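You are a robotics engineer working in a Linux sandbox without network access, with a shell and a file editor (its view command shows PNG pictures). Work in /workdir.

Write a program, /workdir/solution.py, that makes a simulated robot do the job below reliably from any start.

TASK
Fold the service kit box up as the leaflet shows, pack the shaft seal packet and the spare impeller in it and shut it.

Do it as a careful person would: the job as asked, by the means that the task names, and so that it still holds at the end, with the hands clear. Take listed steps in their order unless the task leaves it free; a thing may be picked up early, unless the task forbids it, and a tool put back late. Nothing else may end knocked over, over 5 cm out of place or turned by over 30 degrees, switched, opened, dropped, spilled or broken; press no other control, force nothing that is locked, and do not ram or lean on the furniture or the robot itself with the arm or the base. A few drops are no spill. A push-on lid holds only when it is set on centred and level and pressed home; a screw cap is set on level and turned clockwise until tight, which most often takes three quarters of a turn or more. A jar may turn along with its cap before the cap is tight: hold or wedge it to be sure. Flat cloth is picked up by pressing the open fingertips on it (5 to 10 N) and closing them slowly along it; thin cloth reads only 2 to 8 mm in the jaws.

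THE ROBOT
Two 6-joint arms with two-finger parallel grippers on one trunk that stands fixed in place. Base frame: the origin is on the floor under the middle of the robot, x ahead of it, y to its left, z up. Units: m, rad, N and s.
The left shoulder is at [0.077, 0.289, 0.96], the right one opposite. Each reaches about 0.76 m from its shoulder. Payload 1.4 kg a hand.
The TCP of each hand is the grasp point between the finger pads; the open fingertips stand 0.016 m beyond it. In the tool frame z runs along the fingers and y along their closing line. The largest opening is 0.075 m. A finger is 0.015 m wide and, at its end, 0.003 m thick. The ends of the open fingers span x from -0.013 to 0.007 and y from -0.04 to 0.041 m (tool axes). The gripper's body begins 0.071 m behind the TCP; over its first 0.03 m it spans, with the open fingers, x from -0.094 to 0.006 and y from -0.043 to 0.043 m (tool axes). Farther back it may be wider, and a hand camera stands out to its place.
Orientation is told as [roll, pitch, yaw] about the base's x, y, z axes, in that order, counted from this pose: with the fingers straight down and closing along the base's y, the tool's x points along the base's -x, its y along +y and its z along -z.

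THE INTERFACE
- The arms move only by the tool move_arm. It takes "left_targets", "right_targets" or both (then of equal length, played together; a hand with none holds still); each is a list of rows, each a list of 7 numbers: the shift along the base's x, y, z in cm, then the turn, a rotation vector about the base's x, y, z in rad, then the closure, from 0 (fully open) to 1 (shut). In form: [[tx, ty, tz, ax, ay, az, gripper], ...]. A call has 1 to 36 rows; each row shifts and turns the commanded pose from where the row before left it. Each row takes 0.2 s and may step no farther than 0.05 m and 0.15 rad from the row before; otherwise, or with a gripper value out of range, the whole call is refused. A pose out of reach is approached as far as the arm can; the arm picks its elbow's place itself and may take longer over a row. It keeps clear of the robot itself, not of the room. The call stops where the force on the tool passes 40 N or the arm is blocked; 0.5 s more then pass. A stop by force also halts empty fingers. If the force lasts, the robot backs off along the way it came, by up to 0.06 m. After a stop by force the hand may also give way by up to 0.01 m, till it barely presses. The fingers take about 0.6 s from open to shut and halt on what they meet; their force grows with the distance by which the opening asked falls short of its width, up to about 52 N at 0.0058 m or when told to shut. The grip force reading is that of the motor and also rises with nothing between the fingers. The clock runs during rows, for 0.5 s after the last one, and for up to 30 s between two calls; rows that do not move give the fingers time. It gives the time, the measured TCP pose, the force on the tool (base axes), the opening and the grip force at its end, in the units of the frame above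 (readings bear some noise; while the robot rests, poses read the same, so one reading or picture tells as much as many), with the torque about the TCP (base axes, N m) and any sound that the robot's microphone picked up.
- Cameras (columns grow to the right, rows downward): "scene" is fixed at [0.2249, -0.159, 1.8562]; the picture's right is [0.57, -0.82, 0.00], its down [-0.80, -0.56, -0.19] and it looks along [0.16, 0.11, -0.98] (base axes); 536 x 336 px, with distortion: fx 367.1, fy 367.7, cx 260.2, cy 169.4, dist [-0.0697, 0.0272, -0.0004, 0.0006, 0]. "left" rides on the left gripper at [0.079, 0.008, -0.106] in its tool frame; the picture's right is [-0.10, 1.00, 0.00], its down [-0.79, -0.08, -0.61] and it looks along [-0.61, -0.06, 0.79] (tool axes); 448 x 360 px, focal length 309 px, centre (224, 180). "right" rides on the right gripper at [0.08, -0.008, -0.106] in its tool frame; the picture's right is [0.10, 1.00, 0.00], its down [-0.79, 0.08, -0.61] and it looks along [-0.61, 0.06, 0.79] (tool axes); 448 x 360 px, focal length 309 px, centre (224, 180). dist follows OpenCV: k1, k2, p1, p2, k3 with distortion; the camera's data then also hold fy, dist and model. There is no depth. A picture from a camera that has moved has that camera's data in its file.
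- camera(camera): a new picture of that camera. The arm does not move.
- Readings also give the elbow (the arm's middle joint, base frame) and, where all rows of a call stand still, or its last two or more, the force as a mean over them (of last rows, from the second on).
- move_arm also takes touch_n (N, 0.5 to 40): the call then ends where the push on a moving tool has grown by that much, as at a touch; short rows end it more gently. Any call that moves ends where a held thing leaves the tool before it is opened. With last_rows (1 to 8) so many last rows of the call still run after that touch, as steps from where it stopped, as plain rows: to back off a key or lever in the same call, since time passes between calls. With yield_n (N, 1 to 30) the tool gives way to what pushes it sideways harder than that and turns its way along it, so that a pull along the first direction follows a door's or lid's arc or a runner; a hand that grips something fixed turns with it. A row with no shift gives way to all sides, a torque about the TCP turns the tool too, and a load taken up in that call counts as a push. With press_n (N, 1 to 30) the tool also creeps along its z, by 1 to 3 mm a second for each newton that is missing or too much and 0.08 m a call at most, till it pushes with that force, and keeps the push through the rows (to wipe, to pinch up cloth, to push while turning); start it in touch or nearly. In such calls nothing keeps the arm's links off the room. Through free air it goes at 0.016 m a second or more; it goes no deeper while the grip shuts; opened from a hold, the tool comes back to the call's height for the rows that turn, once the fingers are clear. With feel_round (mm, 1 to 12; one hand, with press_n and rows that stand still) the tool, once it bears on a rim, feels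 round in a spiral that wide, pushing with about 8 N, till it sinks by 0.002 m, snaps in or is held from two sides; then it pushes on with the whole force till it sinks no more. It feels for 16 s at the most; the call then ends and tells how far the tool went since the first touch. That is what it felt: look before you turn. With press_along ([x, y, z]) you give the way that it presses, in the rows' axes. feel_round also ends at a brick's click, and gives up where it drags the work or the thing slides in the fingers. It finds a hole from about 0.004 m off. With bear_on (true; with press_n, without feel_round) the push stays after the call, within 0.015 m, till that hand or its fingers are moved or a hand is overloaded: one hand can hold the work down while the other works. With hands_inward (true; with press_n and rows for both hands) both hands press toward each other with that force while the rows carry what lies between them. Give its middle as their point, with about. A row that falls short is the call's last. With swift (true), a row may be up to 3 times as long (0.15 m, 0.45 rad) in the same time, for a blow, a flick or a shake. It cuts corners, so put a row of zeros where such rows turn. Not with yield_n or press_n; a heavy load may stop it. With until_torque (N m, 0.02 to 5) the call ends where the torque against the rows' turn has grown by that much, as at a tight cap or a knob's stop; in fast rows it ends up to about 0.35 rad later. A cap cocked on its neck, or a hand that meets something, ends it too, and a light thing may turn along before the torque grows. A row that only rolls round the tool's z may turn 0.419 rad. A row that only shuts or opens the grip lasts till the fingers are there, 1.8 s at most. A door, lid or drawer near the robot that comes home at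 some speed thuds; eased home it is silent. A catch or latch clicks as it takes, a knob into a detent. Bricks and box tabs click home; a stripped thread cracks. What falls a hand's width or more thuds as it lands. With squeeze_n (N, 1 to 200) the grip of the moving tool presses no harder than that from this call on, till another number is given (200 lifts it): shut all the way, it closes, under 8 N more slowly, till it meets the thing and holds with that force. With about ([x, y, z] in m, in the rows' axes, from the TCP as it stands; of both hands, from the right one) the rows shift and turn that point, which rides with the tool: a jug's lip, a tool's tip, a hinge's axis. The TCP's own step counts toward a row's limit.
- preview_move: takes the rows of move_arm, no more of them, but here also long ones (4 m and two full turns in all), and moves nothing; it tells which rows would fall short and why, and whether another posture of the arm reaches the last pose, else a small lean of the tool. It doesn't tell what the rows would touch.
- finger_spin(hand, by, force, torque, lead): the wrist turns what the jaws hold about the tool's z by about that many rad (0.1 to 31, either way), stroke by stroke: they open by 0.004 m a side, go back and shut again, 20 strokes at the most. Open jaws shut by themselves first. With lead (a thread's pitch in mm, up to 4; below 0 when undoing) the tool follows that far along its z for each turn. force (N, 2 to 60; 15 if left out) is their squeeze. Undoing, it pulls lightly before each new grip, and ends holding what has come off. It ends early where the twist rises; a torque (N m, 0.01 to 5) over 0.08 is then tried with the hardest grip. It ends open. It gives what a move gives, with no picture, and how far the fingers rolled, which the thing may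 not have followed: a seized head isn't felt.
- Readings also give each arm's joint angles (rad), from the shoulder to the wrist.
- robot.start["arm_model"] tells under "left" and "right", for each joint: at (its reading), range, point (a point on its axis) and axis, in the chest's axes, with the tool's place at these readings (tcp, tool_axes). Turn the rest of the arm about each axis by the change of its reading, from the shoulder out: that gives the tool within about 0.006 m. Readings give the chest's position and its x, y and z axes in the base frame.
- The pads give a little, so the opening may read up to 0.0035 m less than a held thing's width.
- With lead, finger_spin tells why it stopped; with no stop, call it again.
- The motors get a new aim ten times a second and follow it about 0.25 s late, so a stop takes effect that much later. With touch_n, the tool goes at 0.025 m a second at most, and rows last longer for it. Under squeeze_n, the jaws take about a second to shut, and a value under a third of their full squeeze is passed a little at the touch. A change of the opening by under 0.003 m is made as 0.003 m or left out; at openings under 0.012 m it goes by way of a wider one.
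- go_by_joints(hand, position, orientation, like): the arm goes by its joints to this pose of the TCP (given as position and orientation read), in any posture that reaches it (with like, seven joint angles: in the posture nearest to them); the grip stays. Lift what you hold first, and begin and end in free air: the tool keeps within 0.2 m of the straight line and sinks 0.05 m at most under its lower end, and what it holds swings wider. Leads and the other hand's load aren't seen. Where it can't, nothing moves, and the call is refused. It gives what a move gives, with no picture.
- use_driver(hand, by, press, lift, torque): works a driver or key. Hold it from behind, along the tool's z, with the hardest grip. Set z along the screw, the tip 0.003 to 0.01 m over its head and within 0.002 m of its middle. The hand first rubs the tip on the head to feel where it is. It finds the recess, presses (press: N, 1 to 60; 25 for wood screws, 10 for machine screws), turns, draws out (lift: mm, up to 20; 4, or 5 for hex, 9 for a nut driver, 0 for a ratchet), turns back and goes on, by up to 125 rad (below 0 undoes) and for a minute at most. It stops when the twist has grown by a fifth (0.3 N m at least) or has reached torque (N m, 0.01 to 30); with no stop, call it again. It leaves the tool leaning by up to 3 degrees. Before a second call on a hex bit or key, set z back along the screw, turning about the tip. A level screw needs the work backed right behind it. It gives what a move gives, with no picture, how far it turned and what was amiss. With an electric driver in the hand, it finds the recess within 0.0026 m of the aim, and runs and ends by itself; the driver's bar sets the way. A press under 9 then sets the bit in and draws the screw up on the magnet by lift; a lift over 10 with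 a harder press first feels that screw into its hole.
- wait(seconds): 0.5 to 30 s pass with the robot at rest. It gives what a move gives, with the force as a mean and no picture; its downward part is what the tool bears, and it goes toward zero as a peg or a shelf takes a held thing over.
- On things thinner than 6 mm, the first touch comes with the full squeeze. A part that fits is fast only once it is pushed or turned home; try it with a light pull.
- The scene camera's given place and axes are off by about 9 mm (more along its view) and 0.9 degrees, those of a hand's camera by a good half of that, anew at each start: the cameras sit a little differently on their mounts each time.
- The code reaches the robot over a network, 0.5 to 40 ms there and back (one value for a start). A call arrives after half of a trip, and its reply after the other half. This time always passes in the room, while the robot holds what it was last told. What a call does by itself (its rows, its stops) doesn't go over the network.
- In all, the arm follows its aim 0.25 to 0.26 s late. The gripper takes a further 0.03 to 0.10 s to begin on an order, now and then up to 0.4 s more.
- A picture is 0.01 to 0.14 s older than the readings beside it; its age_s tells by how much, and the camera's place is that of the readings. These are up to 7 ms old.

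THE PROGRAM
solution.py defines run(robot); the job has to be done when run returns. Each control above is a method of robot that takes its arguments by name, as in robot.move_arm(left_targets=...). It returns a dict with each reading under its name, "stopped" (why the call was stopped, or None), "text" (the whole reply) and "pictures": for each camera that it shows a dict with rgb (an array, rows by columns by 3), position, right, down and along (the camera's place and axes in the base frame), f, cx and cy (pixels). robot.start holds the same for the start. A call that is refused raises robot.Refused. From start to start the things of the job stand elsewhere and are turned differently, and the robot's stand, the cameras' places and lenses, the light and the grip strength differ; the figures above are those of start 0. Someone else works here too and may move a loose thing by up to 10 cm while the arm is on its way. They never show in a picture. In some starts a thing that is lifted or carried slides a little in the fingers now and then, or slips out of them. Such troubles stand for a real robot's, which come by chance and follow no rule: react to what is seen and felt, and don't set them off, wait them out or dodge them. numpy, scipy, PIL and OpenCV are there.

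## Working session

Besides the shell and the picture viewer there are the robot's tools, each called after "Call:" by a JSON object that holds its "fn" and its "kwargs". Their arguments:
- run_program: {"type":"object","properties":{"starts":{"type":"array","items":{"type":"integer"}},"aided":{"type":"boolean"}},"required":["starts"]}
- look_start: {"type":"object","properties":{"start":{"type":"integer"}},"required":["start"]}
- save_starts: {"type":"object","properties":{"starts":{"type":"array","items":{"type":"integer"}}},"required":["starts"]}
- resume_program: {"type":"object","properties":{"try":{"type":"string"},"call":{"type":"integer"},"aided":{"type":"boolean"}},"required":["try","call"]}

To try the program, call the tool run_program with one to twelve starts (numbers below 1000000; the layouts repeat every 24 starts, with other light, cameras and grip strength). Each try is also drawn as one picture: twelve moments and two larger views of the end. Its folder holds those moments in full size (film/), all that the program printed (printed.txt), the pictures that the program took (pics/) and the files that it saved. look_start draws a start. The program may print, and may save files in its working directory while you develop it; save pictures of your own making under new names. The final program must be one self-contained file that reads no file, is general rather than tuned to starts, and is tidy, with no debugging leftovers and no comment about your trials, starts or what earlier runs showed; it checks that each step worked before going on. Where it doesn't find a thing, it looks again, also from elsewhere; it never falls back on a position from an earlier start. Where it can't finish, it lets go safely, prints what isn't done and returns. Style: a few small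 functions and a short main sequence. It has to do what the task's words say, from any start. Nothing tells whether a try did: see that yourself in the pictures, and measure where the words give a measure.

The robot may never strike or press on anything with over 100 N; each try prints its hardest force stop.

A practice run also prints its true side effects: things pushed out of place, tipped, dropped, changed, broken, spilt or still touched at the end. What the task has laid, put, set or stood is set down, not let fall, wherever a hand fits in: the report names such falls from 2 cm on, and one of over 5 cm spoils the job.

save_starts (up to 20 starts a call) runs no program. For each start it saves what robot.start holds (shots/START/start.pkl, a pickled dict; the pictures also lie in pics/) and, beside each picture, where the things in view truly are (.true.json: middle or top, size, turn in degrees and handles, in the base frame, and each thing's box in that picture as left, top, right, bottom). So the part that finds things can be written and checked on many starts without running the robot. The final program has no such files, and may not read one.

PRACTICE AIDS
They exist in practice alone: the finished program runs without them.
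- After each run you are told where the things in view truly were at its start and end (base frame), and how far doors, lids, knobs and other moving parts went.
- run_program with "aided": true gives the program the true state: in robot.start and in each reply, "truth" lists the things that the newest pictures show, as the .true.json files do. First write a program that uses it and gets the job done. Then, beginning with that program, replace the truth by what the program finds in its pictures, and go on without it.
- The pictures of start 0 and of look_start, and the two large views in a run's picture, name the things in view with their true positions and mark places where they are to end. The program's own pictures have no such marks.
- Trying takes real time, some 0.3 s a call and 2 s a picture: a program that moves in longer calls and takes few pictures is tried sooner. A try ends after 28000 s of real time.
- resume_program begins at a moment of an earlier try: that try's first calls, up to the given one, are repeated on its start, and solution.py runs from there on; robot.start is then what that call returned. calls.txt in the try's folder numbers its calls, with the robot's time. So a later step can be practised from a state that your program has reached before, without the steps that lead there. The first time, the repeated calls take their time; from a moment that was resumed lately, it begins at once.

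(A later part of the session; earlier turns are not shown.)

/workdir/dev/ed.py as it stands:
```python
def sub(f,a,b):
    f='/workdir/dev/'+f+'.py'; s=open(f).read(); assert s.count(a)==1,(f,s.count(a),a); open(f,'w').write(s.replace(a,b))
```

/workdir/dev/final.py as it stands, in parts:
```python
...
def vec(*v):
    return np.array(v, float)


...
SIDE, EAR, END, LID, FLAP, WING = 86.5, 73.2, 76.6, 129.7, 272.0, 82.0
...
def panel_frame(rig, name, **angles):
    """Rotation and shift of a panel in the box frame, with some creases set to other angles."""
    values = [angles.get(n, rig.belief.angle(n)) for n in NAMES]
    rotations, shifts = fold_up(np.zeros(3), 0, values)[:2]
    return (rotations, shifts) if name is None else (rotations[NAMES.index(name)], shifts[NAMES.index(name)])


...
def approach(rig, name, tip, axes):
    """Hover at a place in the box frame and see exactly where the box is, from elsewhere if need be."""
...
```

```bash
cd /workdir; python dev/build.py; wc dev/final.py; cat dev/p5.py
```

```text
2454 lines; longest 121 1 over 120
  2453  15457 116786 dev/final.py
from p4 import *

# ---------------------------------------------------------------- the lid

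FLAP_TORQUE = 190.0


def lift_lid(rig):
    """Take the lid by its raised flap and lift it, with the back wall, far enough for a finger to get behind it."""
    def route(slide, side, lean, backs=(0, 0, 30, 56)):
        stations = []
        for k, back in enumerate(backs):
            flap = np.clip(rig.belief.angle("flap"), 66, 76) + np.interp(back, (0, 56), (5, -10))
            R, t = panel_frame(rig, "flap", back=back, flap=flap)
            place, axes = R @ vec(slide, FLAP + 22, CARD / 2) + t, jaws_across(Y, side, lean, back + flap - 90)
            stations.append(Station(place, axes, 0 if k else 66, TIP, None, min(back / 12, 1.3) * turn(X, back) @ Z))
        return stations

    choices = list(product((-35, 0, 35), (0, 180), range(-24, 25, 6)))
    name, choice = team_up(rig, choices, route, [(lean / 35) ** 2 + abs(slide) / 300 for slide, _, lean in choices],
                           grips(rig, ("side+", "side-"), 8, {"back": 60}, {"back": 80}, {"back": 95}))
    first, *stations = route(*choice, np.r_[0, 2:57:6])
    rig.to(name, first.place - 30 * first.axes[:, 2], first.axes, width=first.opening)
    rig.to(name, first.place)
    rig.play()
    if not nip(rig, name):
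        raise Stuck("the lid's flap was missed")
    for s in stations:
        rig.to(name, s.place, s.axes, s.force)
    rig.stay(name, 25)
    rig.play()
    rig.debug("held", name)
    back_off(rig, name, stations[5:])
    rig.jaws(name, 50)
    rig.to(name, stations[5].place + 50 * Z + 20 * Y)
    rig.play()
    rig.debug("lifted", name)
    rig.belief.expect("back", 20, 8)
    return name


def on_lid(rig, back, lid, radius, push, slide, axes):
    """The shut fingers on the lid's outer face, some way from its crease; they slide toward it as they push."""
    R, t = panel_frame(rig, "lid", back=back, lid=lid)
    place = R @ vec(slide, LID + radius, 0) + t
    if back + lid < 90:
        place = R @ vec(slide, FLAP, 0) + t - (FLAP - LID - radius) * Z
    force = push * R @ (Z - 0.45 * (radius > 40) * Y)
    return Station(place, axes, SHUT, TIP + 4 * np.sign(-axes[1, 1]) * Y, None, force)


def on_wall(side, slide, axes, force=0.0):
    """The shut fingers against the front wall (-1) or the back wall (1)."""
    return Station(vec(slide, side * (END + CARD / 2), 43), axes, SHUT, TIP - 4 * side * np.sign(axes[1, 1]) * Y,
                   -side * Y, -side * force * Y)


def on_flap(rig, lid, flap, torque, slide, axes):
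    """One finger on the flap's outer face, with the force that bends both it and the lid; the other is over the lid."""
    rest = rig.belief.angle("flap")
    flap = max(flap, rest + 3)
    R, t = panel_frame(rig, "flap", back=90, lid=lid, flap=flap)
    across = FLAP_TORQUE / 28 * min((flap - rest) / (0.575 * rest + 13), 1)
    along = (torque - across * (28 + 143 * np.cos(flap * DEG))) / (143 * np.sin(flap * DEG))
    return Station(R @ vec(slide, FLAP + 29, 0) + t, axes, 40, finger(-Y, axes, 41), None, R @ vec(0, along, across))


def push_back_up(rig, name):
    """While the other hand still holds the box, push the back wall upright and hold it till its crease has set."""
    def route(slide, side, lean, tilt, backs=(30, 60, 90)):
        stations = [on_lid(rig, back, 0, 125, 0, slide, jaws_across(Y, side, lean, tilt)) for back in backs]
        return [s._replace(force=1.3 * turn(X, back - 20) @ Z) for s, back in zip(stations, backs)]

    choice = best_route(rig, name, list(product((-35, 0, 35), (0, 180), range(-24, 25, 6), (-20, -27))), route)
    stations = route(*choice, np.r_[rig.belief.angle("back") - 2:90:7, 90])
    stations.append(stations[-1]._replace(place=stations[-1].place - 12 * Y))
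    rig.arms[name].point = stations[0].point
    rig.travel(name, stations[0].place + 90 * Z + 40 * Y, stations[0].axes, SHUT)
    rig.to(name, stations[0].place + 30 * Y)
    sweep(rig, {name: slack_start(stations)}, 30)
    back_off(rig, name, stations[3:])
    rig.to(name, stations[3].place + 70 * Z)
    withdraw(rig, name, other(name))
    rig.belief.expect("back", 42, 6)


def push_bent_lid(rig):
    """Push the back wall up by a lid that has bent: the hand sets that lid upright, then a finger reaches its crease."""
    low, bent = rig.belief.angle("back"), rig.belief.angle("lid")
    backs = np.linspace(low + 0.55 * max(90 - low - bent, 0), np.clip(108 - bent, 52, 75), 8)

    def route(slide, side, lean):
        axes = jaws_across(Y, side, lean, -27)
        stations = [on_lid(rig, back, max(bent + 6, 91 - back), 12, push, slide, axes)
                    for back, push in zip(backs, np.linspace(1.3, 5, 8))]
        R, t = panel_frame(rig, "lid")
        start = vec(slide, (R @ (FLAP * Y) + t)[1] + 50, max(stations[0].place[2] - 25, 14))
        return [stations[0]._replace(place=place, force=-push * Y)
                for place, push in zip(np.linspace(start, stations[0].place, 6), (0, 0, 0, 0.4, 0.8))] + stations

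    choices = list(product((-35, 0, 35), (0, 180), range(-24, 25, 6)))
    name, choice = team_up(rig, choices, route, [(lean / 35) ** 2 + abs(slide) / 300 for slide, _, lean in choices],
                           grips(rig, ("side+", "side-"), 8, {"back": backs[-1], "lid": bent + 6}))
    stations = route(*choice)
    rig.jaws(name, SHUT)
    sweep(rig, {name: stations}, 30)
    back_off(rig, name, stations[3:])
    withdraw(rig, name, other(name))
    rig.belief.expect("back", set_after(backs[-1]), 6)


def best_route(rig, name, choices, route):
    routes = [route(*choice) for choice in choices]
    tips, axes = np.array([[s.place for s in r] for r in routes]), np.array([[s.axes for s in r] for r in routes])
    cost = [(lean / 35) ** 2 + abs(slide) / 300 for slide, _, lean, *_ in choices]
    score = rate(rig, name, tips, axes, np.array([s.force for s in routes[0]]), SHUT)[0] - cost
    print(name, round(score.max(), 2), choices[score.argmax()])
    return choices[score.argmax()]


# the angles of the back wall and the lid, how far from the lid's crease the finger pushes, and how hard
LOWER = [(42, 0, 125, 0), (54, 0, 125, 0.1), (64, 0, 125, 0.45), (74, 0, 125, 0.8), (83, 0, 125, 1.1),
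         (90, 0, 125, 1.3), (90, 5, 112, 1.4), (90, 12, 98, 2), (90, 20, 85, 2.7), (90, 28, 73, 3.15),
         (90, 36, 63, 3.65), (90, 43, 55, 4.2), (90, 48, 50, 4.6), (90, 54, 44, 5.2)]
# the same for a lid that has been down before and keeps its crease
LOWER_AGAIN = [(44, 50, 8, 0), (54, 50, 8, 0.5), (63, 50, 8, 1.5), (72, 50, 8, 2.5),
               (80, 50, 8, 3.5), (86, 50, 8, 4.2), (90, 50, 8, 4.6), (90, 51, 20, 4.4),
               (90, 53, 32, 4), (90, 55, 42, 3.6), (90, 56, 46, 3.6), (90, 57, 46, 3.6)]
# the angles of the lid and its flap, and the torque that the lid's crease puts up
TUCK = [(42, 54, 0), (53, 56, 0), (60, 62, 150), (60, 70, 200), (60, 78, 200), (61, 86, 205),
        (62, 94, 230), (63, 101, 250), (65, 105, 250), (69, 105, 250), (73, 103, 250), (77, 101, 250)]


def push_home(rig, name, slide, side, lean):
    """Once the flap is in, press the lid down with the finger that is over it. Returns the height to which it goes."""
    level = jaws_across(-Y, side, lean, 3)
    rig.arms[name].point = finger(Y, level, 41)
    rig.to(name, R=level, force=-5 * Z, width=56)
    rig.to(other(name), force=-1.5 * Y)
    rig.play(may_slip=True)
    rig.debug("shifted", name)
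    rig.arms[name].point = finger(Y, level, 57)
    rig.to(name, vec(slide, -35, 55), force=-7 * Z, speed=20)
    rig.to(name, force=-13 * Z)
    rig.stay(name, 40)
    rig.play(may_slip=True)
    rig.debug("pressed", name)
    return rig.at(name)[0][2]


def tuck_lid(rig):
    """One hand brings the lid down from behind and then backs the box, while the other tucks the flap in.

    Returns the height to which the lid's front could be pressed.
    """
    lowering = LOWER if rig.belief.angle("lid") < 25 else LOWER_AGAIN

    def rear_route(slide, side, lean, steps=[lowering[k] for k in (0, 5, 9, -1)]):
        axes = jaws_across(Y, side, lean, -27)
        return [on_lid(rig, *step, slide, axes) for step in steps] + [on_wall(1, slide, axes, 7)]

    def front_route(slide, side, lean, steps=[TUCK[k] for k in (0, 8, -1)]):
        axes = jaws_across(-Y, side, lean, -30)
        return [on_wall(-1, slide, axes)] + [on_flap(rig, *step, slide, axes) for step in steps]

    rear, front = sorted(HANDS, key=lambda name: -rig.local(rig.arms[name].shoulder)[1])
    choices = list(product((-20, 0, 20), (0, 180), range(-24, 25, 6)))
    pushing, tucking = best_route(rig, rear, choices, rear_route), best_route(rig, front, choices, front_route)
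    stop, start = front_route(*tucking)[0], rear_route(*pushing)[0]
    approach(rig, front, stop.place + 70 * Z - 30 * Y, stop.axes)
    approach(rig, rear, start.place + 90 * Z + 45 * Y, start.axes)
    (stop, *tuck), (*lower, backing) = front_route(*tucking, TUCK), rear_route(*pushing, lowering)
    for name, s, behind in ((front, stop, -18 * Y), (rear, lower[0], 35 * Y)):
        rig.jaws(name, SHUT)
        rig.arms[name].point = s.point
        rig.to(name, s.place + behind)
    rig.play()
    sweep(rig, {rear: lower[:12], front: [stop._replace(force=-0.6 * (s.force @ Y) * Y) for s in lower[:12]]}, 0)
    rig.to(front, stop.place - 35 * Y, force=0 * Z)
    rig.to(front, vec(tucking[0], -115, 165))
    rig.play()
    sweep(rig, {rear: (lower[11:] + lower[-1:] * 4)[:5], front: tuck[:1] * 3 + tuck[1:3]}, 0)
    round_corner = [backing._replace(place=backing.place + offset, normal=None, force=0 * Z)
                    for offset in (vec(0, -25, 45), vec(0, 30, 40), vec(0, 30, 0), vec(0, 10, 0))]
    sweep(rig, {rear: round_corner + [backing._replace(force=-(s.force[1] + 0.5) * Y) for s in tuck[2:]],
                front: tuck[2:3] * 4 + tuck[2:]}, 0)
    rig.debug("tucked", front)
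    _, y, z = rig.at(front)[0]
    height = push_home(rig, front, *tucking) if y > 3 - END and z < 68 else np.inf
    rig.to(rear, backing.place + 20 * Y, force=0 * Z)
    withdraw(rig, rear, front)
    return height


def lid_angle(rig):
    """The slope of the lid as seen from the side, 90 being level; 0 if the packet shows from above."""
    if find_in_box(rig, "packet", rig.overview("scene")):
        return 0
    for panel in ("back", "lid", "flap", "wing+", "wing-"):
        rig.belief.expect(panel, 90, 2)
    return review(rig, "lid") + rig.belief.angle("back") - 90


def press_lid(rig):
    """Press on the lid's front, and return the height to which it goes."""
    holds = pins(rig, np.array([vec(x, -35, 60) for x in (-30, 0, 30)]), opening=SHUT)
    scores = np.array([rate(rig, name, holds.tips[:, None], holds.axes[:, None], -HOLD * Z[None])[0] for name in HANDS])
    hand, j = np.unravel_index(scores.argmax(), scores.shape)
    take_hold(rig, HANDS[hand], holds, j)
    rig.stay(HANDS[hand], 30)
    rig.play()
    height = rig.at(HANDS[hand])[0][2]
    withdraw(rig, HANDS[hand])
    return height


def shut_lid(rig):
    if rig.retries % 2:
        review(rig, "back", "lid")
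    flap = rig.belief.angle("flap")
    height = tuck_lid(rig)
    for _ in range(3):
        angle = lid_angle(rig)
        if angle > 87 and height < 58:
            return
        if angle < 65:
            for panel, rest in (("back", 47), ("lid", 45), ("flap", flap)):
                rig.belief.expect(panel, rest, 8)
            raise Stuck("the lid has sprung open")
        height = press_lid(rig)
    raise Stuck("the lid does not go right down")
```

```bash
cd /workdir; cat dev/p6.py
```

```text
from p5 import *
from contextlib import suppress

# ---------------------------------------------------------------- the job


def map_table(rig, overview):
    box = rig.box_cells(overview.eye)
    table = overview.find_table(box)
    rig.table, rig.leaflet = filled(table | ~grown(~box, 12)), overview.find_leaflet(box, table | box)
    if rig.leaflet.any():
        rig.leaflet_distance = distance_to(rig.leaflet) - distance_to(~rig.leaflet)
        toward = GRID[rig.leaflet] - rig.belief.origin
        rig.leaflet_lean = 0.4 * unit(toward[np.linalg.norm(toward, axis=1).argmin()] * [1, 1, 0])


def see_blank(rig, overview):
    """Search all the table for the flat blank, and tell whether it was seen."""
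    place, yaw, _ = overview.find_box(vec(420, 100, TABLE), range(-180, 180, 4), rig.belief.angles, 400)
    place, yaw, agrees = overview.find_box(place, yaw + np.arange(-4, 4.1), rig.belief.angles, 30)
    if agrees > 0.7:
        rig.belief.place_box(place, yaw)
        rig.use_box_frame()
    return agrees > 0.7


def survey(rig):
    """Find the blank, learn the errors of both arms and of the scene camera on it, map the table and find the items."""
    before = rig.robot.start["pictures"]["scene"]
    withdraw(rig, *HANDS)
    picture, hidden = rig.picture("scene"), rig.hidden_at_start
    picture = dict(picture, rgb=np.where(hidden[..., None], picture["rgb"], before["rgb"]))
    from_above = see_blank(rig, rig.overview("scene", picture, hidden))
    if not from_above and not look_around(rig, lambda name: see_blank(rig, rig.overview(name))):
        raise Stuck("the blank is not to be seen")
    place = rig.belief.origin
    map_table(rig, rig.overview("scene", picture, hidden))
    for name in HANDS:
        calibrate(rig, name)
        withdraw(rig, name)
    rig.scene_shift = rig.scene_shift + from_above * (rig.belief.origin - place) * [1, 1, 0]
    map_table(rig, rig.overview("scene", picture, hidden))
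    look_down(rig, *VANTAGES[0])
    rig.table = filled(rig.table | rig.overview("right").find_table(rig.table))
    rig.table_depth = distance_to(~rig.table) - distance_to(rig.table)
    rig.items = {item: (vec(900, 0, TABLE), 0) for item in SIZES}
    for item in SIZES:
        find_item(rig, item)


# Where the arms can do each step: poses of the box (x, y, yaw) that span such a region, the handiest first.
# Then the points of the box that need the table under them, with the margin that each wants.
BAYS = {
    "sides": ([(405, 70, 62), (400, 0, 60), (385, 160, 55), (455, 130, 75), (430, 20, 74), (360, 50, 58),
               (420, 170, 64)], [(-149, 0, 35), (149, 0, 35), (0, 50, 60)]),
    "ear-": ([(405, 70, 55), (400, -70, 25), (400, 60, 28), (500, -40, 30), (385, 160, 55), (440, 110, 68),
              (380, 0, 62)], [(0, 20, 60)]),
    "ear+": ([(375, -10, 12), (345, -60, 30), (345, 50, 12), (350, 85, -5), (400, -60, 15), (400, 35, -5),
              (425, -20, -5)], [(0, 20, 60), (0, 160, 40)]),
    "front": ([(412, 60, 27), (350, -50, 30), (360, 130, 20), (420, 130, 30), (470, 50, 20), (450, -50, 0),
               (370, 90, 0)], [(0, -195, 35), (-45, -72, 20), (0, 20, 60)]),
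    "back ear+": ([(412, 60, 27), (360, -40, 30), (370, 130, 10), (435, 50, 25), (430, 135, 25),
                   (400, 130, 42)], [(0, 20, 60)]),
    "flap": ([(412, 60, 27), (405, -60, 25), (405, 95, 28), (420, 110, 40), (500, -50, 22), (490, 50, 28),
              (420, -60, 40)], [(0, 326, 35), (0, 200, 60), (0, 0, 50)]),
    "wing-": ([(485, 0, 39), (440, -80, 42), (445, 110, 45), (480, 130, 55), (560, -50, 29), (560, 10, 36),
               (510, -70, 32)], [(-136, 215, 35), (0, 0, 50)]),
    "wing+": ([(485, 0, 39), (434, -70, 25), (434, 35, 25), (470, 35, 38), (525, -30, 40), (500, 40, 41),
               (445, -10, 12)], [(0, 215, 60), (0, 0, 50)]),
    "back": ([(422, 48, 8), (400, 130, 5), (455, 50, 8), (450, 130, 20), (440, -30, 0), (360, -40, 7), (435, 85, 15),
              (365, -60, 0)], [(-86, 0, 15), (0, 0, 60)]),
    "lid": ([(415, 30, 12), (360, -60, 25), (360, 85, 15), (420, 70, 25), (460, -10, 10), (440, -60, 0), (400, 40, 0),
             (440, 55, 8)], [(-60, -60, 15), (0, 0, 60)]),
}
ROLLED = np.array([90 * (n.startswith(("side", "front")) or n in ("top", "inner")) for n in NAMES])


def best_pose(rig, bay, now, angles):
    """The pose in a bay where the box is well borne and clear of the leaflet; the present one if it will do."""
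    corners, supports = (np.array(part, float) for part in BAYS[bay])
    poses = np.random.default_rng(0).dirichlet(np.full(len(corners), 0.2), 1500) @ corners
    outside = np.linalg.norm((poses - now) / POSE_SCALE, axis=1).min() > 1
    poses = np.r_[[now], poses]

    def placed(points):
        return poses[:, None] * [1, 1, 0] + points @ expm(poses[:, 2:] * DEG * Z).swapaxes(1, 2)

    overhang = np.maximum(supports[:, 2] - lookup(rig.table_depth, placed(supports * [1, 1, 0])), 0).sum(1)
    leaflet = lookup(rig.leaflet_distance, placed(box_outline(0 * Z, 0, angles)[::8]), 999).min(1)
    unhandy = np.linalg.norm((poses - corners[0]) / POSE_SCALE, axis=1)
    cost = overhang / 12 + (np.maximum(70 - leaflet, 0) / 30) ** 2 + unhandy / 15
    cost[0] += 99 if outside else -0.9
    return poses[cost.argmin()]


def swept(start, goal, angles):
    """The cells that the box passes over between two poses."""
    poses = np.linspace(start, goal, 8)
    return silhouette([hull for x, y, yaw in poses for hull in box_hulls(vec(x, y, TABLE), yaw, angles)])


def room_needed(rig, first):
    """The part of the table that the box will need from one bay on."""
    cells, now, bays = rig.box_cells(), rig.belief.pose, list(BAYS)
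    for k in range(bays.index(first), len(bays)):
        angles = ROLLED * (k > bays.index("front"))
        before, now = now, best_pose(rig, bays[k], now, angles)
        cells |= swept(before, now, angles)
    return cells


def clear_way(rig, way, bay):
    """Put aside any item that lies in the way, unless it is in the box."""
    for item in rig.items:
        for _ in range(4):
            see_item(rig, item, "scene", 130)
            gap = lookup(distance_to(way), rig.items[item][0][None])
            if gap > RADIUS[item] + 14 or np.linalg.norm(item_place(rig, item)) < 75:
                break
            put_aside(rig, item, way, room_needed(rig, bay))


def bring_box(rig, bay):
    """Move the box to where the arms can do the next step."""
    for _ in range(8):
        now = rig.belief.pose
        goal = best_pose(rig, bay, now, rig.belief.angles)
        if np.linalg.norm((goal - now) / POSE_SCALE) < 1:
            return
        print("bring", bay, now, goal)
        clear_way(rig, swept(now, goal, rig.belief.angles), bay)
        walls = [wall for wall in ("side+", "side-") if rig.belief.angle(wall) > 75]
        if walls:
            slide_box(rig, goal, grips(rig, walls))
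        else:
            drag_blank(rig, now + (goal - now) / max(1, np.linalg.norm((goal - now) / vec(130, 130, 28))))
    raise Stuck("the box could not be brought within reach")


def make_room(rig):
    clear_way(rig, room_needed(rig, "sides"), "sides")


def fold_side(rig, panel):
    fold_flap(rig, panel, pins(rig, BASE_PLACES, {panel: 152}), 152, 82)


def lid_pins(rig, places, state):
    """Holds with a fingertip well out on the lid, but short of its flap, and one well clear of its right wing."""
    holds = pins(rig, places, state)
    leftmost, foremost, _ = (holds.tips + OPEN / 2 * np.abs(holds.axes[:, :, 1]) * (Y - X)).T
    faults = np.maximum([(190 - foremost) / 40, (foremost - 252) / 10, (leftmost - 54) / 30], 0)
    return holds._replace(cost=holds.cost + faults.sum(0))


def fold_wing(rig, panel):
    if panel == "wing-":
        holds = lid_pins(rig, LID_PLACES + 20 * X, {panel: 138})
    else:
        holds = pins(rig, WING_HOLDS, {panel: 138}, opening=SHUT)
    fold_flap(rig, panel, holds, 152, 84)


def turn_ear(rig, m, n):
    panel = ("front" if n < 0 else "back") + " ear" + "+-"[m < 0]
    holds = grips(rig) if (m, n) == (1, 1) else pins(rig, np.r_[BASE_PLACES[::2], LID_PLACES], {panel: 141})
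    fold_ear(rig, m, n, holds)


def fold_front(rig):
    fold_flap(rig, "front", pins(rig, FRONT_HOLDS), 92, 22)


def fold_inner(rig):
    if rig.clicks < 2:
        if rig.retries:
            fold_front(rig)
        roll_front(rig, pins(rig, FRONT_HOLDS))
    rig.belief.loosen(3, 1)
    for panel in np.array(NAMES)[ROLLED > 0]:
        rig.belief.expect(panel, 90, 1.5)


def fold_lid_flap(rig):
    fold_flap(rig, "flap", lid_pins(rig, LID_PLACES, {"flap": 135}), 135, 66)


def raise_back(rig):
    def stands():
        return review(rig, "back", "lid") > np.interp(rig.belief.angle("lid"), (30, 60), (30, 19))

    if rig.retries and stands():
        return
    if rig.belief.angle("lid") > 25:
        push_bent_lid(rig)
    else:
        push_back_up(rig, lift_lid(rig))
    if not stands():
        raise Stuck("the back wall does not stay up")


STEPS = [
    ("find the blank and the items", None, survey),
    ("make room on the table", None, make_room),
    ("fold the left side wall up", "sides", fold_side, "side-"),
    ("fold the right side wall up", "sides", fold_side, "side+"),
    ("turn the left front ear in", "ear-", turn_ear, -1, -1),
    ("turn the right front ear in", "ear+", turn_ear, 1, -1),
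    ("fold the front wall up", "front", fold_front),
    ("roll the inner wall in till its tabs click", "front", fold_inner),
    ("turn the right back ear in", "back ear+", turn_ear, 1, 1),
    ("turn the left back ear in", "flap", turn_ear, -1, 1),
    ("fold the lid's flap", "flap", fold_lid_flap),
    ("fold the lid's left wing", "wing-", fold_wing, "wing-"),
    ("fold the lid's right wing", "wing+", fold_wing, "wing+"),
    ("fold the back wall up", "back", raise_back),
    ("pack the seal packet", "lid", pack, "packet"),
    ("pack the impeller", "lid", pack, "impeller"),
    ("shut the lid", "lid", shut_lid),
]


def let_go(rig):
    """Stop whatever was going on and take both hands away, the higher one first unless the other is in its way."""
    for name, arm in rig.arms.items():
        arm.rewind(arm.done)
        rig.to(name, force=0 * Z)
    for name in 2 * sorted(HANDS, key=lambda name: -rig.at(name)[0][2]):
        with suppress(Stuck):
            withdraw(rig, name)


def attempt(rig, bay, step, *arguments):
    """Do a step; after a setback let go, look at the box again and try in another way."""
    for rig.retries in range(10):
        try:
            rig.jolts = 0
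            if rig.retries:
                let_go(rig)
            if rig.retries and rig.table is not None:
                find_box_again(rig)
            if bay:
                bring_box(rig, bay)
            return step(rig, *arguments)
        except Stuck as trouble:
            setback = trouble
            rig.debug(f"SETBACK {trouble}", "left")
    raise setback


def run(robot):
    rig = Rig(robot)
    for k, (_, *step) in enumerate(STEPS):
        try:
            attempt(rig, *step)
        except Stuck as trouble:
            let_go(rig)
            print(f"Not done, as {trouble}: " + "; ".join(title for title, *_ in STEPS[k:]))
            return
```

```bash
cd /workdir; for s in 1403 1409; do echo "=== $s"; awk '/== pi/{f=1} f' runs/135_start$s/log.txt | cut -c1-260 | head -50; done
```

```text
=== 1403
693 == pi box[400  -3 741] 15 t0 bk=33 s+=90 be+=87 s-=90 fr=90 be-=88 ld=37 tp=80 fe+=90 fe-=90 w+=99 in=99 fl=82 w-=94 | est[389.6   7.7 744.2  16.5] s-=93 s+=91 fe-=90 fe+=90 be-=92 be+=90 fr=88 tp=87 in=90 bk=38 ld=31 fl=81 w-=101 w+=99
left 0.92 (0, 180, 0)
right 0.98 (0, 0, 0)
look right 0.96 [-0.9 -0.4  0. ]
search 0.56 0.53 2.8
look left 0.56 [ 0.4 -0.2  0. ]
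   ! 699 ['stopped in row 6 (left hand): the held thing left the tool; the commanded pose is now the measured one']
700 swept [  0.  115.7  46.5] [0. 0. 0.] l:-1,116,45 P-0,-0,0 w0.0 g40 box[ 427 -146  741] 16 t0 bk=6 ld=26 fl=98
700 swept [  0.  -78.1  43. ] [0. 0. 0.] r:-0,-79,42 P0,0,-0 w0.4 g0
701 swept [  0.  107.3  52.6] [-0.1  0.  -0.2] l:1,107,54 P-0,-1,-2 w0.0 g40
701 swept [  0.  -78.1  43. ] [ 0. -0.  0.] r:-1,-78,42 P0,0,0 w0.4 g0
702 swept [ 0.  99.  56.8] [-0.2  0.3 -0.3] l:0,96,58 P-0,-0,-0 w0.0 g41
702 swept [  0.  -78.1  43. ] [ 0.  -0.1  0. ] r:0,-78,41 P-0,0,1 w0.4 g0
703 swept [ 0.  90.  59.6] [-0.3  0.5 -0.3] l:1,88,59 P-0,-1,-2 w0.0 g41 ld=28
703 swept [  0.  -78.1  43. ] [ 0.  -0.3  0. ] r:0,-76,41 P-0,0,1 w0.4 g0
704 swept [ 0.  81.8 60.9] [-0.2  0.6  0.1] l:-1,81,58 P-0,-1,-2 w0.0 g41 bk=8 ld=31
704 swept [  0.  -78.1  43. ] [ 0.  -0.5  0. ] r:-0,-76,41 P-0,0,1 w0.4 g0
705 swept [ 0.  75.6 61.1] [-0.3  0.7  0.5] l:0,75,57 P-0,-2,-3 w0.0 g41 ld=33
705 swept [  0.  -78.1  43. ] [ 0.  -0.7  0. ] r:-0,-76,41 P-0,0,1 w0.4 g0
706 swept [ 0.  71.4 60.9] [-0.2  0.7  1.1] l:-1,71,56 P-0,-2,-2 w0.0 g40 box[ 427 -151  741] 15 t0
706 swept [  0.  -78.1  43. ] [ 0. -1.  0.] r:-0,-76,41 P-0,0,1 w0.4 g0
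707 swept [ 0.  62.  68.4] [-0.2  0.8  1.5] l:0,61,65 P-0,-2,-2 w0.0 g41 bk=11 ld=37
707 swept [  0.  -78.1  43. ] [ 0.  -1.2  0. ] r:-0,-76,42 P-0,-0,1 w0.4 g0
708 swept [ 0.  51.9 75.1] [-0.2  0.8  2.1] l:-1,52,71 P-0,-2,-2 w0.0 g40 bk=13 ld=39
708 swept [  0.  -78.1  43. ] [ 0.  -1.3  0. ] r:-0,-77,42 P-0,-0,0 w0.4 g0
709 swept [ 0.  43.1 79.9] [-0.   0.1  2.9] l:-2,50,73 P-0,-1,-2 w0.0 g40 bk=15
709 swept [  0.  -78.1  43. ] [ 0.  -1.1  0. ] r:0,-80,40 P-0,-1,1 w0.4 g0
710 swept [ 0.  39.3 81.6] [-0.1 -0.2  3. ] l:1,43,78 P-0,-2,-1 w0.0 g40 bk=16 ld=40
710 swept [  0.  -78.1  43. ] [ 0.  -0.9  0. ] r:0,-80,40 P-0,-1,1 w0.4 g0
711 swept [ 0.  38.8 80.9] [-0.1 -0.4  3. ] l:0,42,78 P-0,-2,-1 w0.0 g41
711 swept [  0.  -78.1  43. ] [ 0.  -0.7  0. ] r:0,-80,40 P-0,-1,1 w0.4 g0
712 swept [ 0.  38.8 80.9] [-0.1 -0.5  3. ] l:-0,41,78 P-0,-1,0 w0.0 g41
712 swept [  0.  -78.1  43. ] [ 0.  -0.6  0. ] r:0,-79,40 P-0,-1,1 w0.4 g0
713 swept [ 0.  38.8 80.9] [-0.2 -0.4  3. ] l:2,38,79 P-0,-1,-0 w0.0 g41 bk=18
713 swept [  0.  -78.1  43. ] [ 0.  -0.5  0. ] r:0,-79,40 P-0,-0,1 w0.4 g0
713 held r:0,-79,40 P-0,-0,1 w0.4 g0
715 swept [ 0.  38.8 80.9] [0. 0. 0.] l:-0,44,71 P0,-0,-1 w0.0 g41 ld=39
715 swept [  0.  -42.9 144.5] [0. 0. 0.] r:0,-43,144 P0,0,-0 w40.2 g0
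716 swept [ 0.  38.8 80.9] [ 0.  -0.5  1.2] l:-0,44,71 P0,-0,-1 w0.0 g41
716 swept [  0.  -42.9 144.5] [-0.   0.   0.1] r:0,-43,144 P0,0,-0 w40.2 g0
717 swept [ 0.  38.8 80.9] [ 0.  -0.9  2.3] l:0,43,72 P-0,-1,0 w0.0 g41
717 swept [  0.  -42.9 144.5] [-0.1  0.   0.2] r:0,-43,144 P0,0,-0 w40.2 g0
718 swept [ 0.  38.8 80.9] [-0.  -0.9  2.9] l:0,40,74 P-0,-1,1 w0.0 g41
718 swept [  0.  -57.9 120. ] [ 0.1 -0.   0.6] r:-2,-57,117 P0,-0,1 w40.2 g0
719 swept [ 0.  38.8 80.9] [-0.1 -0.7  2.9] l:0,39,75 P-0,-1,1 w0.0 g40
719 swept [  0.  -64.8 103.1] [-0.   0.1  0.9] r:1,-66,101 P-0,-0,0 w40.2 g0
720 swept [ 0.  38.8 80.9] [-0.1 -0.6  2.9] l:0,39,75 P-0,-0,1 w0.0 g41
720 swept [  0.  -64.8 103.1] [-0.   0.2  1.3] r:-0,-66,100 P-0,-0,1 w40.2 g0
721 swept [ 0.  38.8 80.9] [-0.2 -0.5  3. ] l:1,39,75 P-0,-1,1 w0.0 g41
721 swept [  0.  -64.8 103.1] [-0.   0.3  1.7] r:-0,-66,100 P-0,-0,1 w40.2 g0
=== 1409
624 == pi box[413  47 741] 10 t0 s-=91 be-=88 bk=30 fe-=90 fr=90 tp=83 s+=89 w-=90 in=96 ld=42 be+=88 fe+=90 fl=69 w+=99 | est[410.2  42.7 742.6   9.5] s-=92 s+=90 fe-=90 fe+=90 be-=90 be+=88 fr=89 tp=88 in=90 bk=28 ld=44 fl=77 w-=91 w+=101
left 0.94 (0, 180, 0)
right 0.96 (0, 0, 0)
look right 0.95 [-0.7 -0.1  0. ]
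search 0.6 0.58 0.2
look left 0.6 [-0.8  0.8 -0.1]
630 swept [  0.  115.7  46.5] [0. 0. 0.] l:4,112,51 P-0,-1,-3 w7.6 g23 box[432 -94 741] 9 t0 bk=-0 ld=20 fl=172
630 swept [  0.  -78.1  43. ] [0. 0. 0.] r:1,-76,44 P1,0,-1 w0.0 g0
631 swept [  0.  107.3  52.6] [-0.3  0.3 -0.4] l:4,104,56 P-0,-1,-2 w7.2 g22 box[ 433 -100  741] 9 t0 ld=22
631 swept [  0.  -78.1  43. ] [ 0.  -0.3  0. ] r:1,-75,44 P1,-0,0 w0.0 g0
632 swept [ 0.  99.  56.8] [-0.5  0.7 -0.9] l:2,95,61 P-0,-1,-2 w6.8 g20 box[ 433 -108  741] 9 t0 ld=24
632 swept [  0.  -78.1  43. ] [ 0.  -0.7  0. ] r:0,-74,44 P1,-0,0 w0.0 g0
633 swept [ 0.  90.  59.6] [-0.5  1.  -1.2] l:-0,87,61 P-0,-0,-2 w6.8 g19 box[ 433 -116  741] 9 t0
633 swept [  0.  -78.1  43. ] [ 0.  -1.1  0. ] r:1,-74,44 P1,-0,0 w0.0 g0
634 swept [ 0.  81.8 60.9] [-0.4  1.1 -1.2] l:-1,80,61 P-0,-1,-3 w6.8 g19 box[ 433 -122  741] 9 t0
634 swept [  0.  -78.1  43. ] [ 0.  -1.5  0. ] r:1,-74,44 P1,-0,0 w0.0 g0
635 swept [ 0.  75.6 61.1] [-0.3  1.2 -0.6] l:-1,75,57 P-0,-1,-3 w6.8 g20 box[ 433 -130  741] 9 t0 ld=23
635 swept [  0.  -78.1  43. ] [ 0.  -1.8  0. ] r:1,-75,44 P1,-0,0 w0.0 g0
636 swept [ 0.  71.4 60.9] [-0.2  1.3 -0. ] l:-1,70,56 P-0,-1,-2 w6.8 g20 box[ 434 -135  741] 9 t0
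636 swept [  0.  -78.1  43. ] [ 0.  -2.1  0. ] r:1,-75,43 P1,-0,-0 w0.0 g0
637 swept [ 0.  62.  68.4] [0.1 1.3 1.1] l:-3,62,60 P-0,0,0 w6.8 g18 box[ 435 -142  741] 9 t0
637 swept [  0.  -78.1  43. ] [ 0.  -2.2  0. ] r:1,-77,43 P0,-0,-0 w0.0 g0
638 swept [ 0.  51.9 75.1] [0.2 1.4 1.3] l:-1,51,73 P0,-0,-0 w5.4 g18 box[ 436 -147  741] 9 t0 ld=30
638 swept [  0.  -78.1  43. ] [ 0.  -2.2  0. ] r:3,-78,42 P0,-1,0 w0.0 g0
639 swept [ 0.  43.1 79.9] [0.3 0.8 1.8] l:-1,49,76 P0,-1,-2 w5.4 g18 ld=31
639 swept [  0.  -78.1  43. ] [ 0. -2.  0.] r:4,-81,40 P0,-1,1 w0.0 g0
640 swept [ 0.  39.3 81.6] [0.4 0.3 2.4] l:-1,45,77 P0,-1,-1 w5.0 g17 box[ 438 -151  741] 9 t0
640 swept [  0.  -78.1  43. ] [ 0.  -1.7  0. ] r:4,-81,40 P0,-1,1 w0.0 g0
641 swept [ 0.  38.8 80.9] [ 0.5 -0.1  2.8] l:-1,43,78 P0,-0,0 w5.0 g17
641 swept [  0.  -78.1  43. ] [ 0.  -1.4  0. ] r:3,-81,40 P1,-1,1 w0.0 g0
642 swept [ 0.  38.8 80.9] [ 0.2 -0.   2.7] l:3,39,81 P0,-1,-0 w4.7 g21 box[ 439 -155  741] 8 t0 ld=34
642 swept [  0.  -78.1  43. ] [ 0.  -1.2  0. ] r:3,-80,40 P1,-1,1 w0.0 g0
643 swept [ 0.  38.8 80.9] [-0.1 -0.   2.7] l:3,39,81 P0,-0,-0 w4.7 g22
643 swept [  0.  -78.1  43. ] [ 0. -1.  0.] r:3,-80,40 P1,-0,1 w0.0 g0
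643 held r:3,-80,40 P1,-0,1 w0.0 g0
645 swept [ 0.  38.8 80.9] [0. 0. 0.] l:2,39,80 P0,-0,-2 w4.7 g20
645 swept [  0.  -43.9 146. ] [0. 0. 0.] r:1,-42,146 P0,0,-0 w40.0 g0
646 swept [ 0.  38.8 80.9] [-0.2 -0.   0.1] l:3,39,80 P0,-0,-2 w4.7 g21
646 swept [  0.  -43.9 146. ] [-0.1 -0.2  0. ] r:1,-42,146 P1,0,0 w40.0 g0
647 swept [ 0.  38.8 80.9] [-0.4 -0.1  0.5] l:2,40,78 P-0,-0,-2 w4.7 g21 ld=32
647 swept [  0.  -43.9 146. ] [-0.3 -0.4  0.1] r:2,-41,145 P0,-0,0 w40.0 g0
648 swept [ 0.  38.8 80.9] [-0.6 -0.2  0.8] l:2,40,78 P-0,-0,-1 w4.7 g20
648 swept [  0.  -59.1 121.4] [-0.2 -0.5  0.8] r:-1,-59,116 P1,-0,1 w40.0 g0
649 swept [ 0.  38.8 80.9] [-0.8 -0.3  1.1] l:2,40,78 P-1,-0,-1 w4.7 g21
649 swept [  0.  -66.3 104.3] [ 0.1 -0.4  1.4] r:-3,-67,100 P1,-1,1 w40.0 g0
650 swept [ 0.  38.8 80.9] [-0.9 -0.4  1.4] l:1,40,78 P-1,-0,-1 w4.7 g20
650 swept [  0.  -66.3 104.3] [ 0.3 -0.3  2. ] r:-2,-67,100 P1,-1,1 w40.0 g0
651 swept [ 0.  38.8 80.9] [-1.  -0.4  1.8] l:1,39,78 P-1,-0,0 w4.3 g20
651 swept [  0.  -66.3 104.3] [ 0.4 -0.3  2.5] r:-1,-66,100 P1,-0,1 w40.0 g0
651 held r:-1,-66,100 P1,-0,1 w40.0 g0
```

```bash
cd /workdir; grep -n "def sweep" -A48 dev/p3.py; grep -n "def slack_start" -A12 dev/p3.py; cat dev/sol_full.py
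```

```text
402:def sweep(rig, routes, rows_held=15, repeats=2):
403-    """Lead each hand through its stations.
404-
405-    A soft arm only keeps to its path if it is led by the card's resistance, so that push is corrected on the way.
406-    """
407-    more = {name: np.zeros(3) for name in routes}
408-    for k, stations in enumerate(zip(*(route + route[-1:] * repeats for route in routes.values()))):
409-        for name, s in zip(routes, stations):
410-            rig.arms[name].point = s.point
411-            rig.to(name, s.place, s.axes, s.force + more[name], s.opening, speed=40)
412-            rig.stay(name)
413-        rig.play(may_slip=True)
414-        for name, s in zip(routes, stations):
415-            error = (s.place - rig.at(name)[0]) * (k > 0)
416-            more[name] += error / vec(11, 11, 8) if s.normal is None else error @ s.normal * s.normal / 10
417-            more[name] *= min(1, 3 / max(np.linalg.norm(more[name]), 1e-6))
418-            rig.debug(f"swept {s.place} {more[name]}", name)
419-    rig.stay(name, rows_held)
420-    rig.play()
421-    rig.debug("held", name)
422-
423-
424-def slack_start(stations):
425-    return [stations[0]._replace(force=0 * Z)] + stations[1:]
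426-
427-
428-def back_off(rig, name, stations):
429-    for s in stations[::-1]:
430-        rig.arms[name].point = s.point
431-        rig.to(name, s.place, s.axes, 0 * Z, s.opening)
432-
433-
434-def set_after(held):
435-    """The angle to which a crease springs back."""
436-    return 0.635 * held - 6
437-
438-
439-def jaws_across(out, side, lean, tilt):
440-    """Tool axes with the jaws closing across a crease; the fingers lean along it and tilt toward the free edge."""
441-    along = np.cross(out, Z)
442-    return turn(along, tilt) @ turn(out, lean) @ upright(bearing(along) + side)
443-
444-
445-def finger(out, axes, opening):
446-    """The fingertip that lies farther along `out`, in the tool frame."""
447-    return TIP + np.sign(out @ axes[:, 1]) * opening / 2 * Y
448-
449-
450-# a point on its crease, the direction to its free edge, its length, the force that bends it there, the share of that
424:def slack_start(stations):
425-    return [stations[0]._replace(force=0 * Z)] + stations[1:]
426-
427-
428-def back_off(rig, name, stations):
429-    for s in stations[::-1]:
430-        rig.arms[name].point = s.point
431-        rig.to(name, s.place, s.axes, 0 * Z, s.opening)
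432-
433-
434-def set_after(held):
435-    """The angle to which a crease springs back."""
436-    return 0.635 * held - 6
import sys; sys.path.insert(0,'/workdir/dev')
from p6 import *
from devkit import *
def dbg(g,tag,h=''):
    if tag.startswith(SNAP): g.picture(h)
    if not tag.startswith(QUIET): show(g,tag,h[:1])
QUIET=("bear",)
SNAP=("none",)
Rig.debug=dbg
_look=Rig.look
def lk(g,h,*a,**k):
    o=g.belief.pose; s=_look(g,h,*a,**k); print('look',h,round(s,2),g.belief.pose-o); return s
Rig.look=lk
TAGS='surv room sm sp em ep front roll bp bm flap wm wp back pk pi shut'.split()
def mk(tag,step):
    def f(g): attempt(g,*step[1:])
    f.__name__=tag; globals()[tag+'_']=f; return f
ALL=[mk(t,s) for t,s in zip(TAGS,STEPS)]
def run(robot): staged(robot,Rig,ALL)
import p5,p3
def provoke_(g):
    k=int(os.getcwd().split('start')[-1]) if 'start' in os.getcwd() else 1400
    if k>2000: return
    top={0:0.85,1:1.0,2:0.7}[k//3%3]
    def step(g):
        if k%2 and not g.retries: withdraw(g,lift_lid(g)); withdraw(g,*HANDS); g.belief.expect('back',5,10)
        pf,gr=p5.panel_frame,p5.grips
        p5.panel_frame=lambda r,n,**a: pf(r,n,**({**a,'back':0,'lid':a['back']*top} if 'back' in a else a))
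        p5.grips=lambda r,*a: pins(r,np.array([[x,100,3] for x in (-20,0,20)]),{'lid':90*top},opening=SHUT)
        try: push_back_up(g,lift_lid(g))
        finally: p5.panel_frame,p5.grips=pf,gr
    attempt(g,'back',step)
    g.belief.expect('back',42,6); print('provoked'); review(g,'back','lid')
ALL.insert(TAGS.index('back'),provoke_)
```

```bash
cd /workdir/dev; python - <<'E'
from ed import sub
sub('p5','''"""Push the back wall up by a lid that has bent: the hand sets that lid upright, then a finger reaches its crease."""''','''"""Push the back wall up by a bent lid: the hand sets the lid upright, then a finger reaches its crease."""''')
sub('p5','''def push_bent_lid(rig):''','''def lid_edge(rig):
    """How far back the lid's far edge is believed to be."""
    R, t = panel_frame(rig, "lid")
    return (R @ (FLAP * Y) + t)[1]


def push_bent_lid(rig):''')
sub('p5','''        R, t = panel_frame(rig, "lid")
        start = vec(slide, (R @ (FLAP * Y) + t)[1] + 50, max(stations[0].place[2] - 25, 14))''','''        start = vec(slide, lid_edge(rig) + 50, max(stations[0].place[2] - 25, 14))''')
sub('p5','''    approach(rig, front, stop.place + 70 * Z - 30 * Y, stop.axes)
    approach(rig, rear, start.place + 90 * Z + 45 * Y, start.axes)''','''    clear = 35 + max(lid_edge(rig) - start.place[1], 0)
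    approach(rig, front, stop.place + 70 * Z - 30 * Y, stop.axes)
    approach(rig, rear, start.place + 90 * Z + (clear + 10) * Y, start.axes)''')
sub('p5','''(rear, lower[0], 35 * Y)):''','''(rear, lower[0], clear * Y)):''')
E
cd ..; python dev/build.py; cp dev/final.py solution.py; python -c "import solution"; for f in p1 p1b p2 p3 p4 p5 p6 final; do cp dev/$f.py dev/${f}_136.py; done
```

```text
2460 lines; longest 120 0 over 120
```

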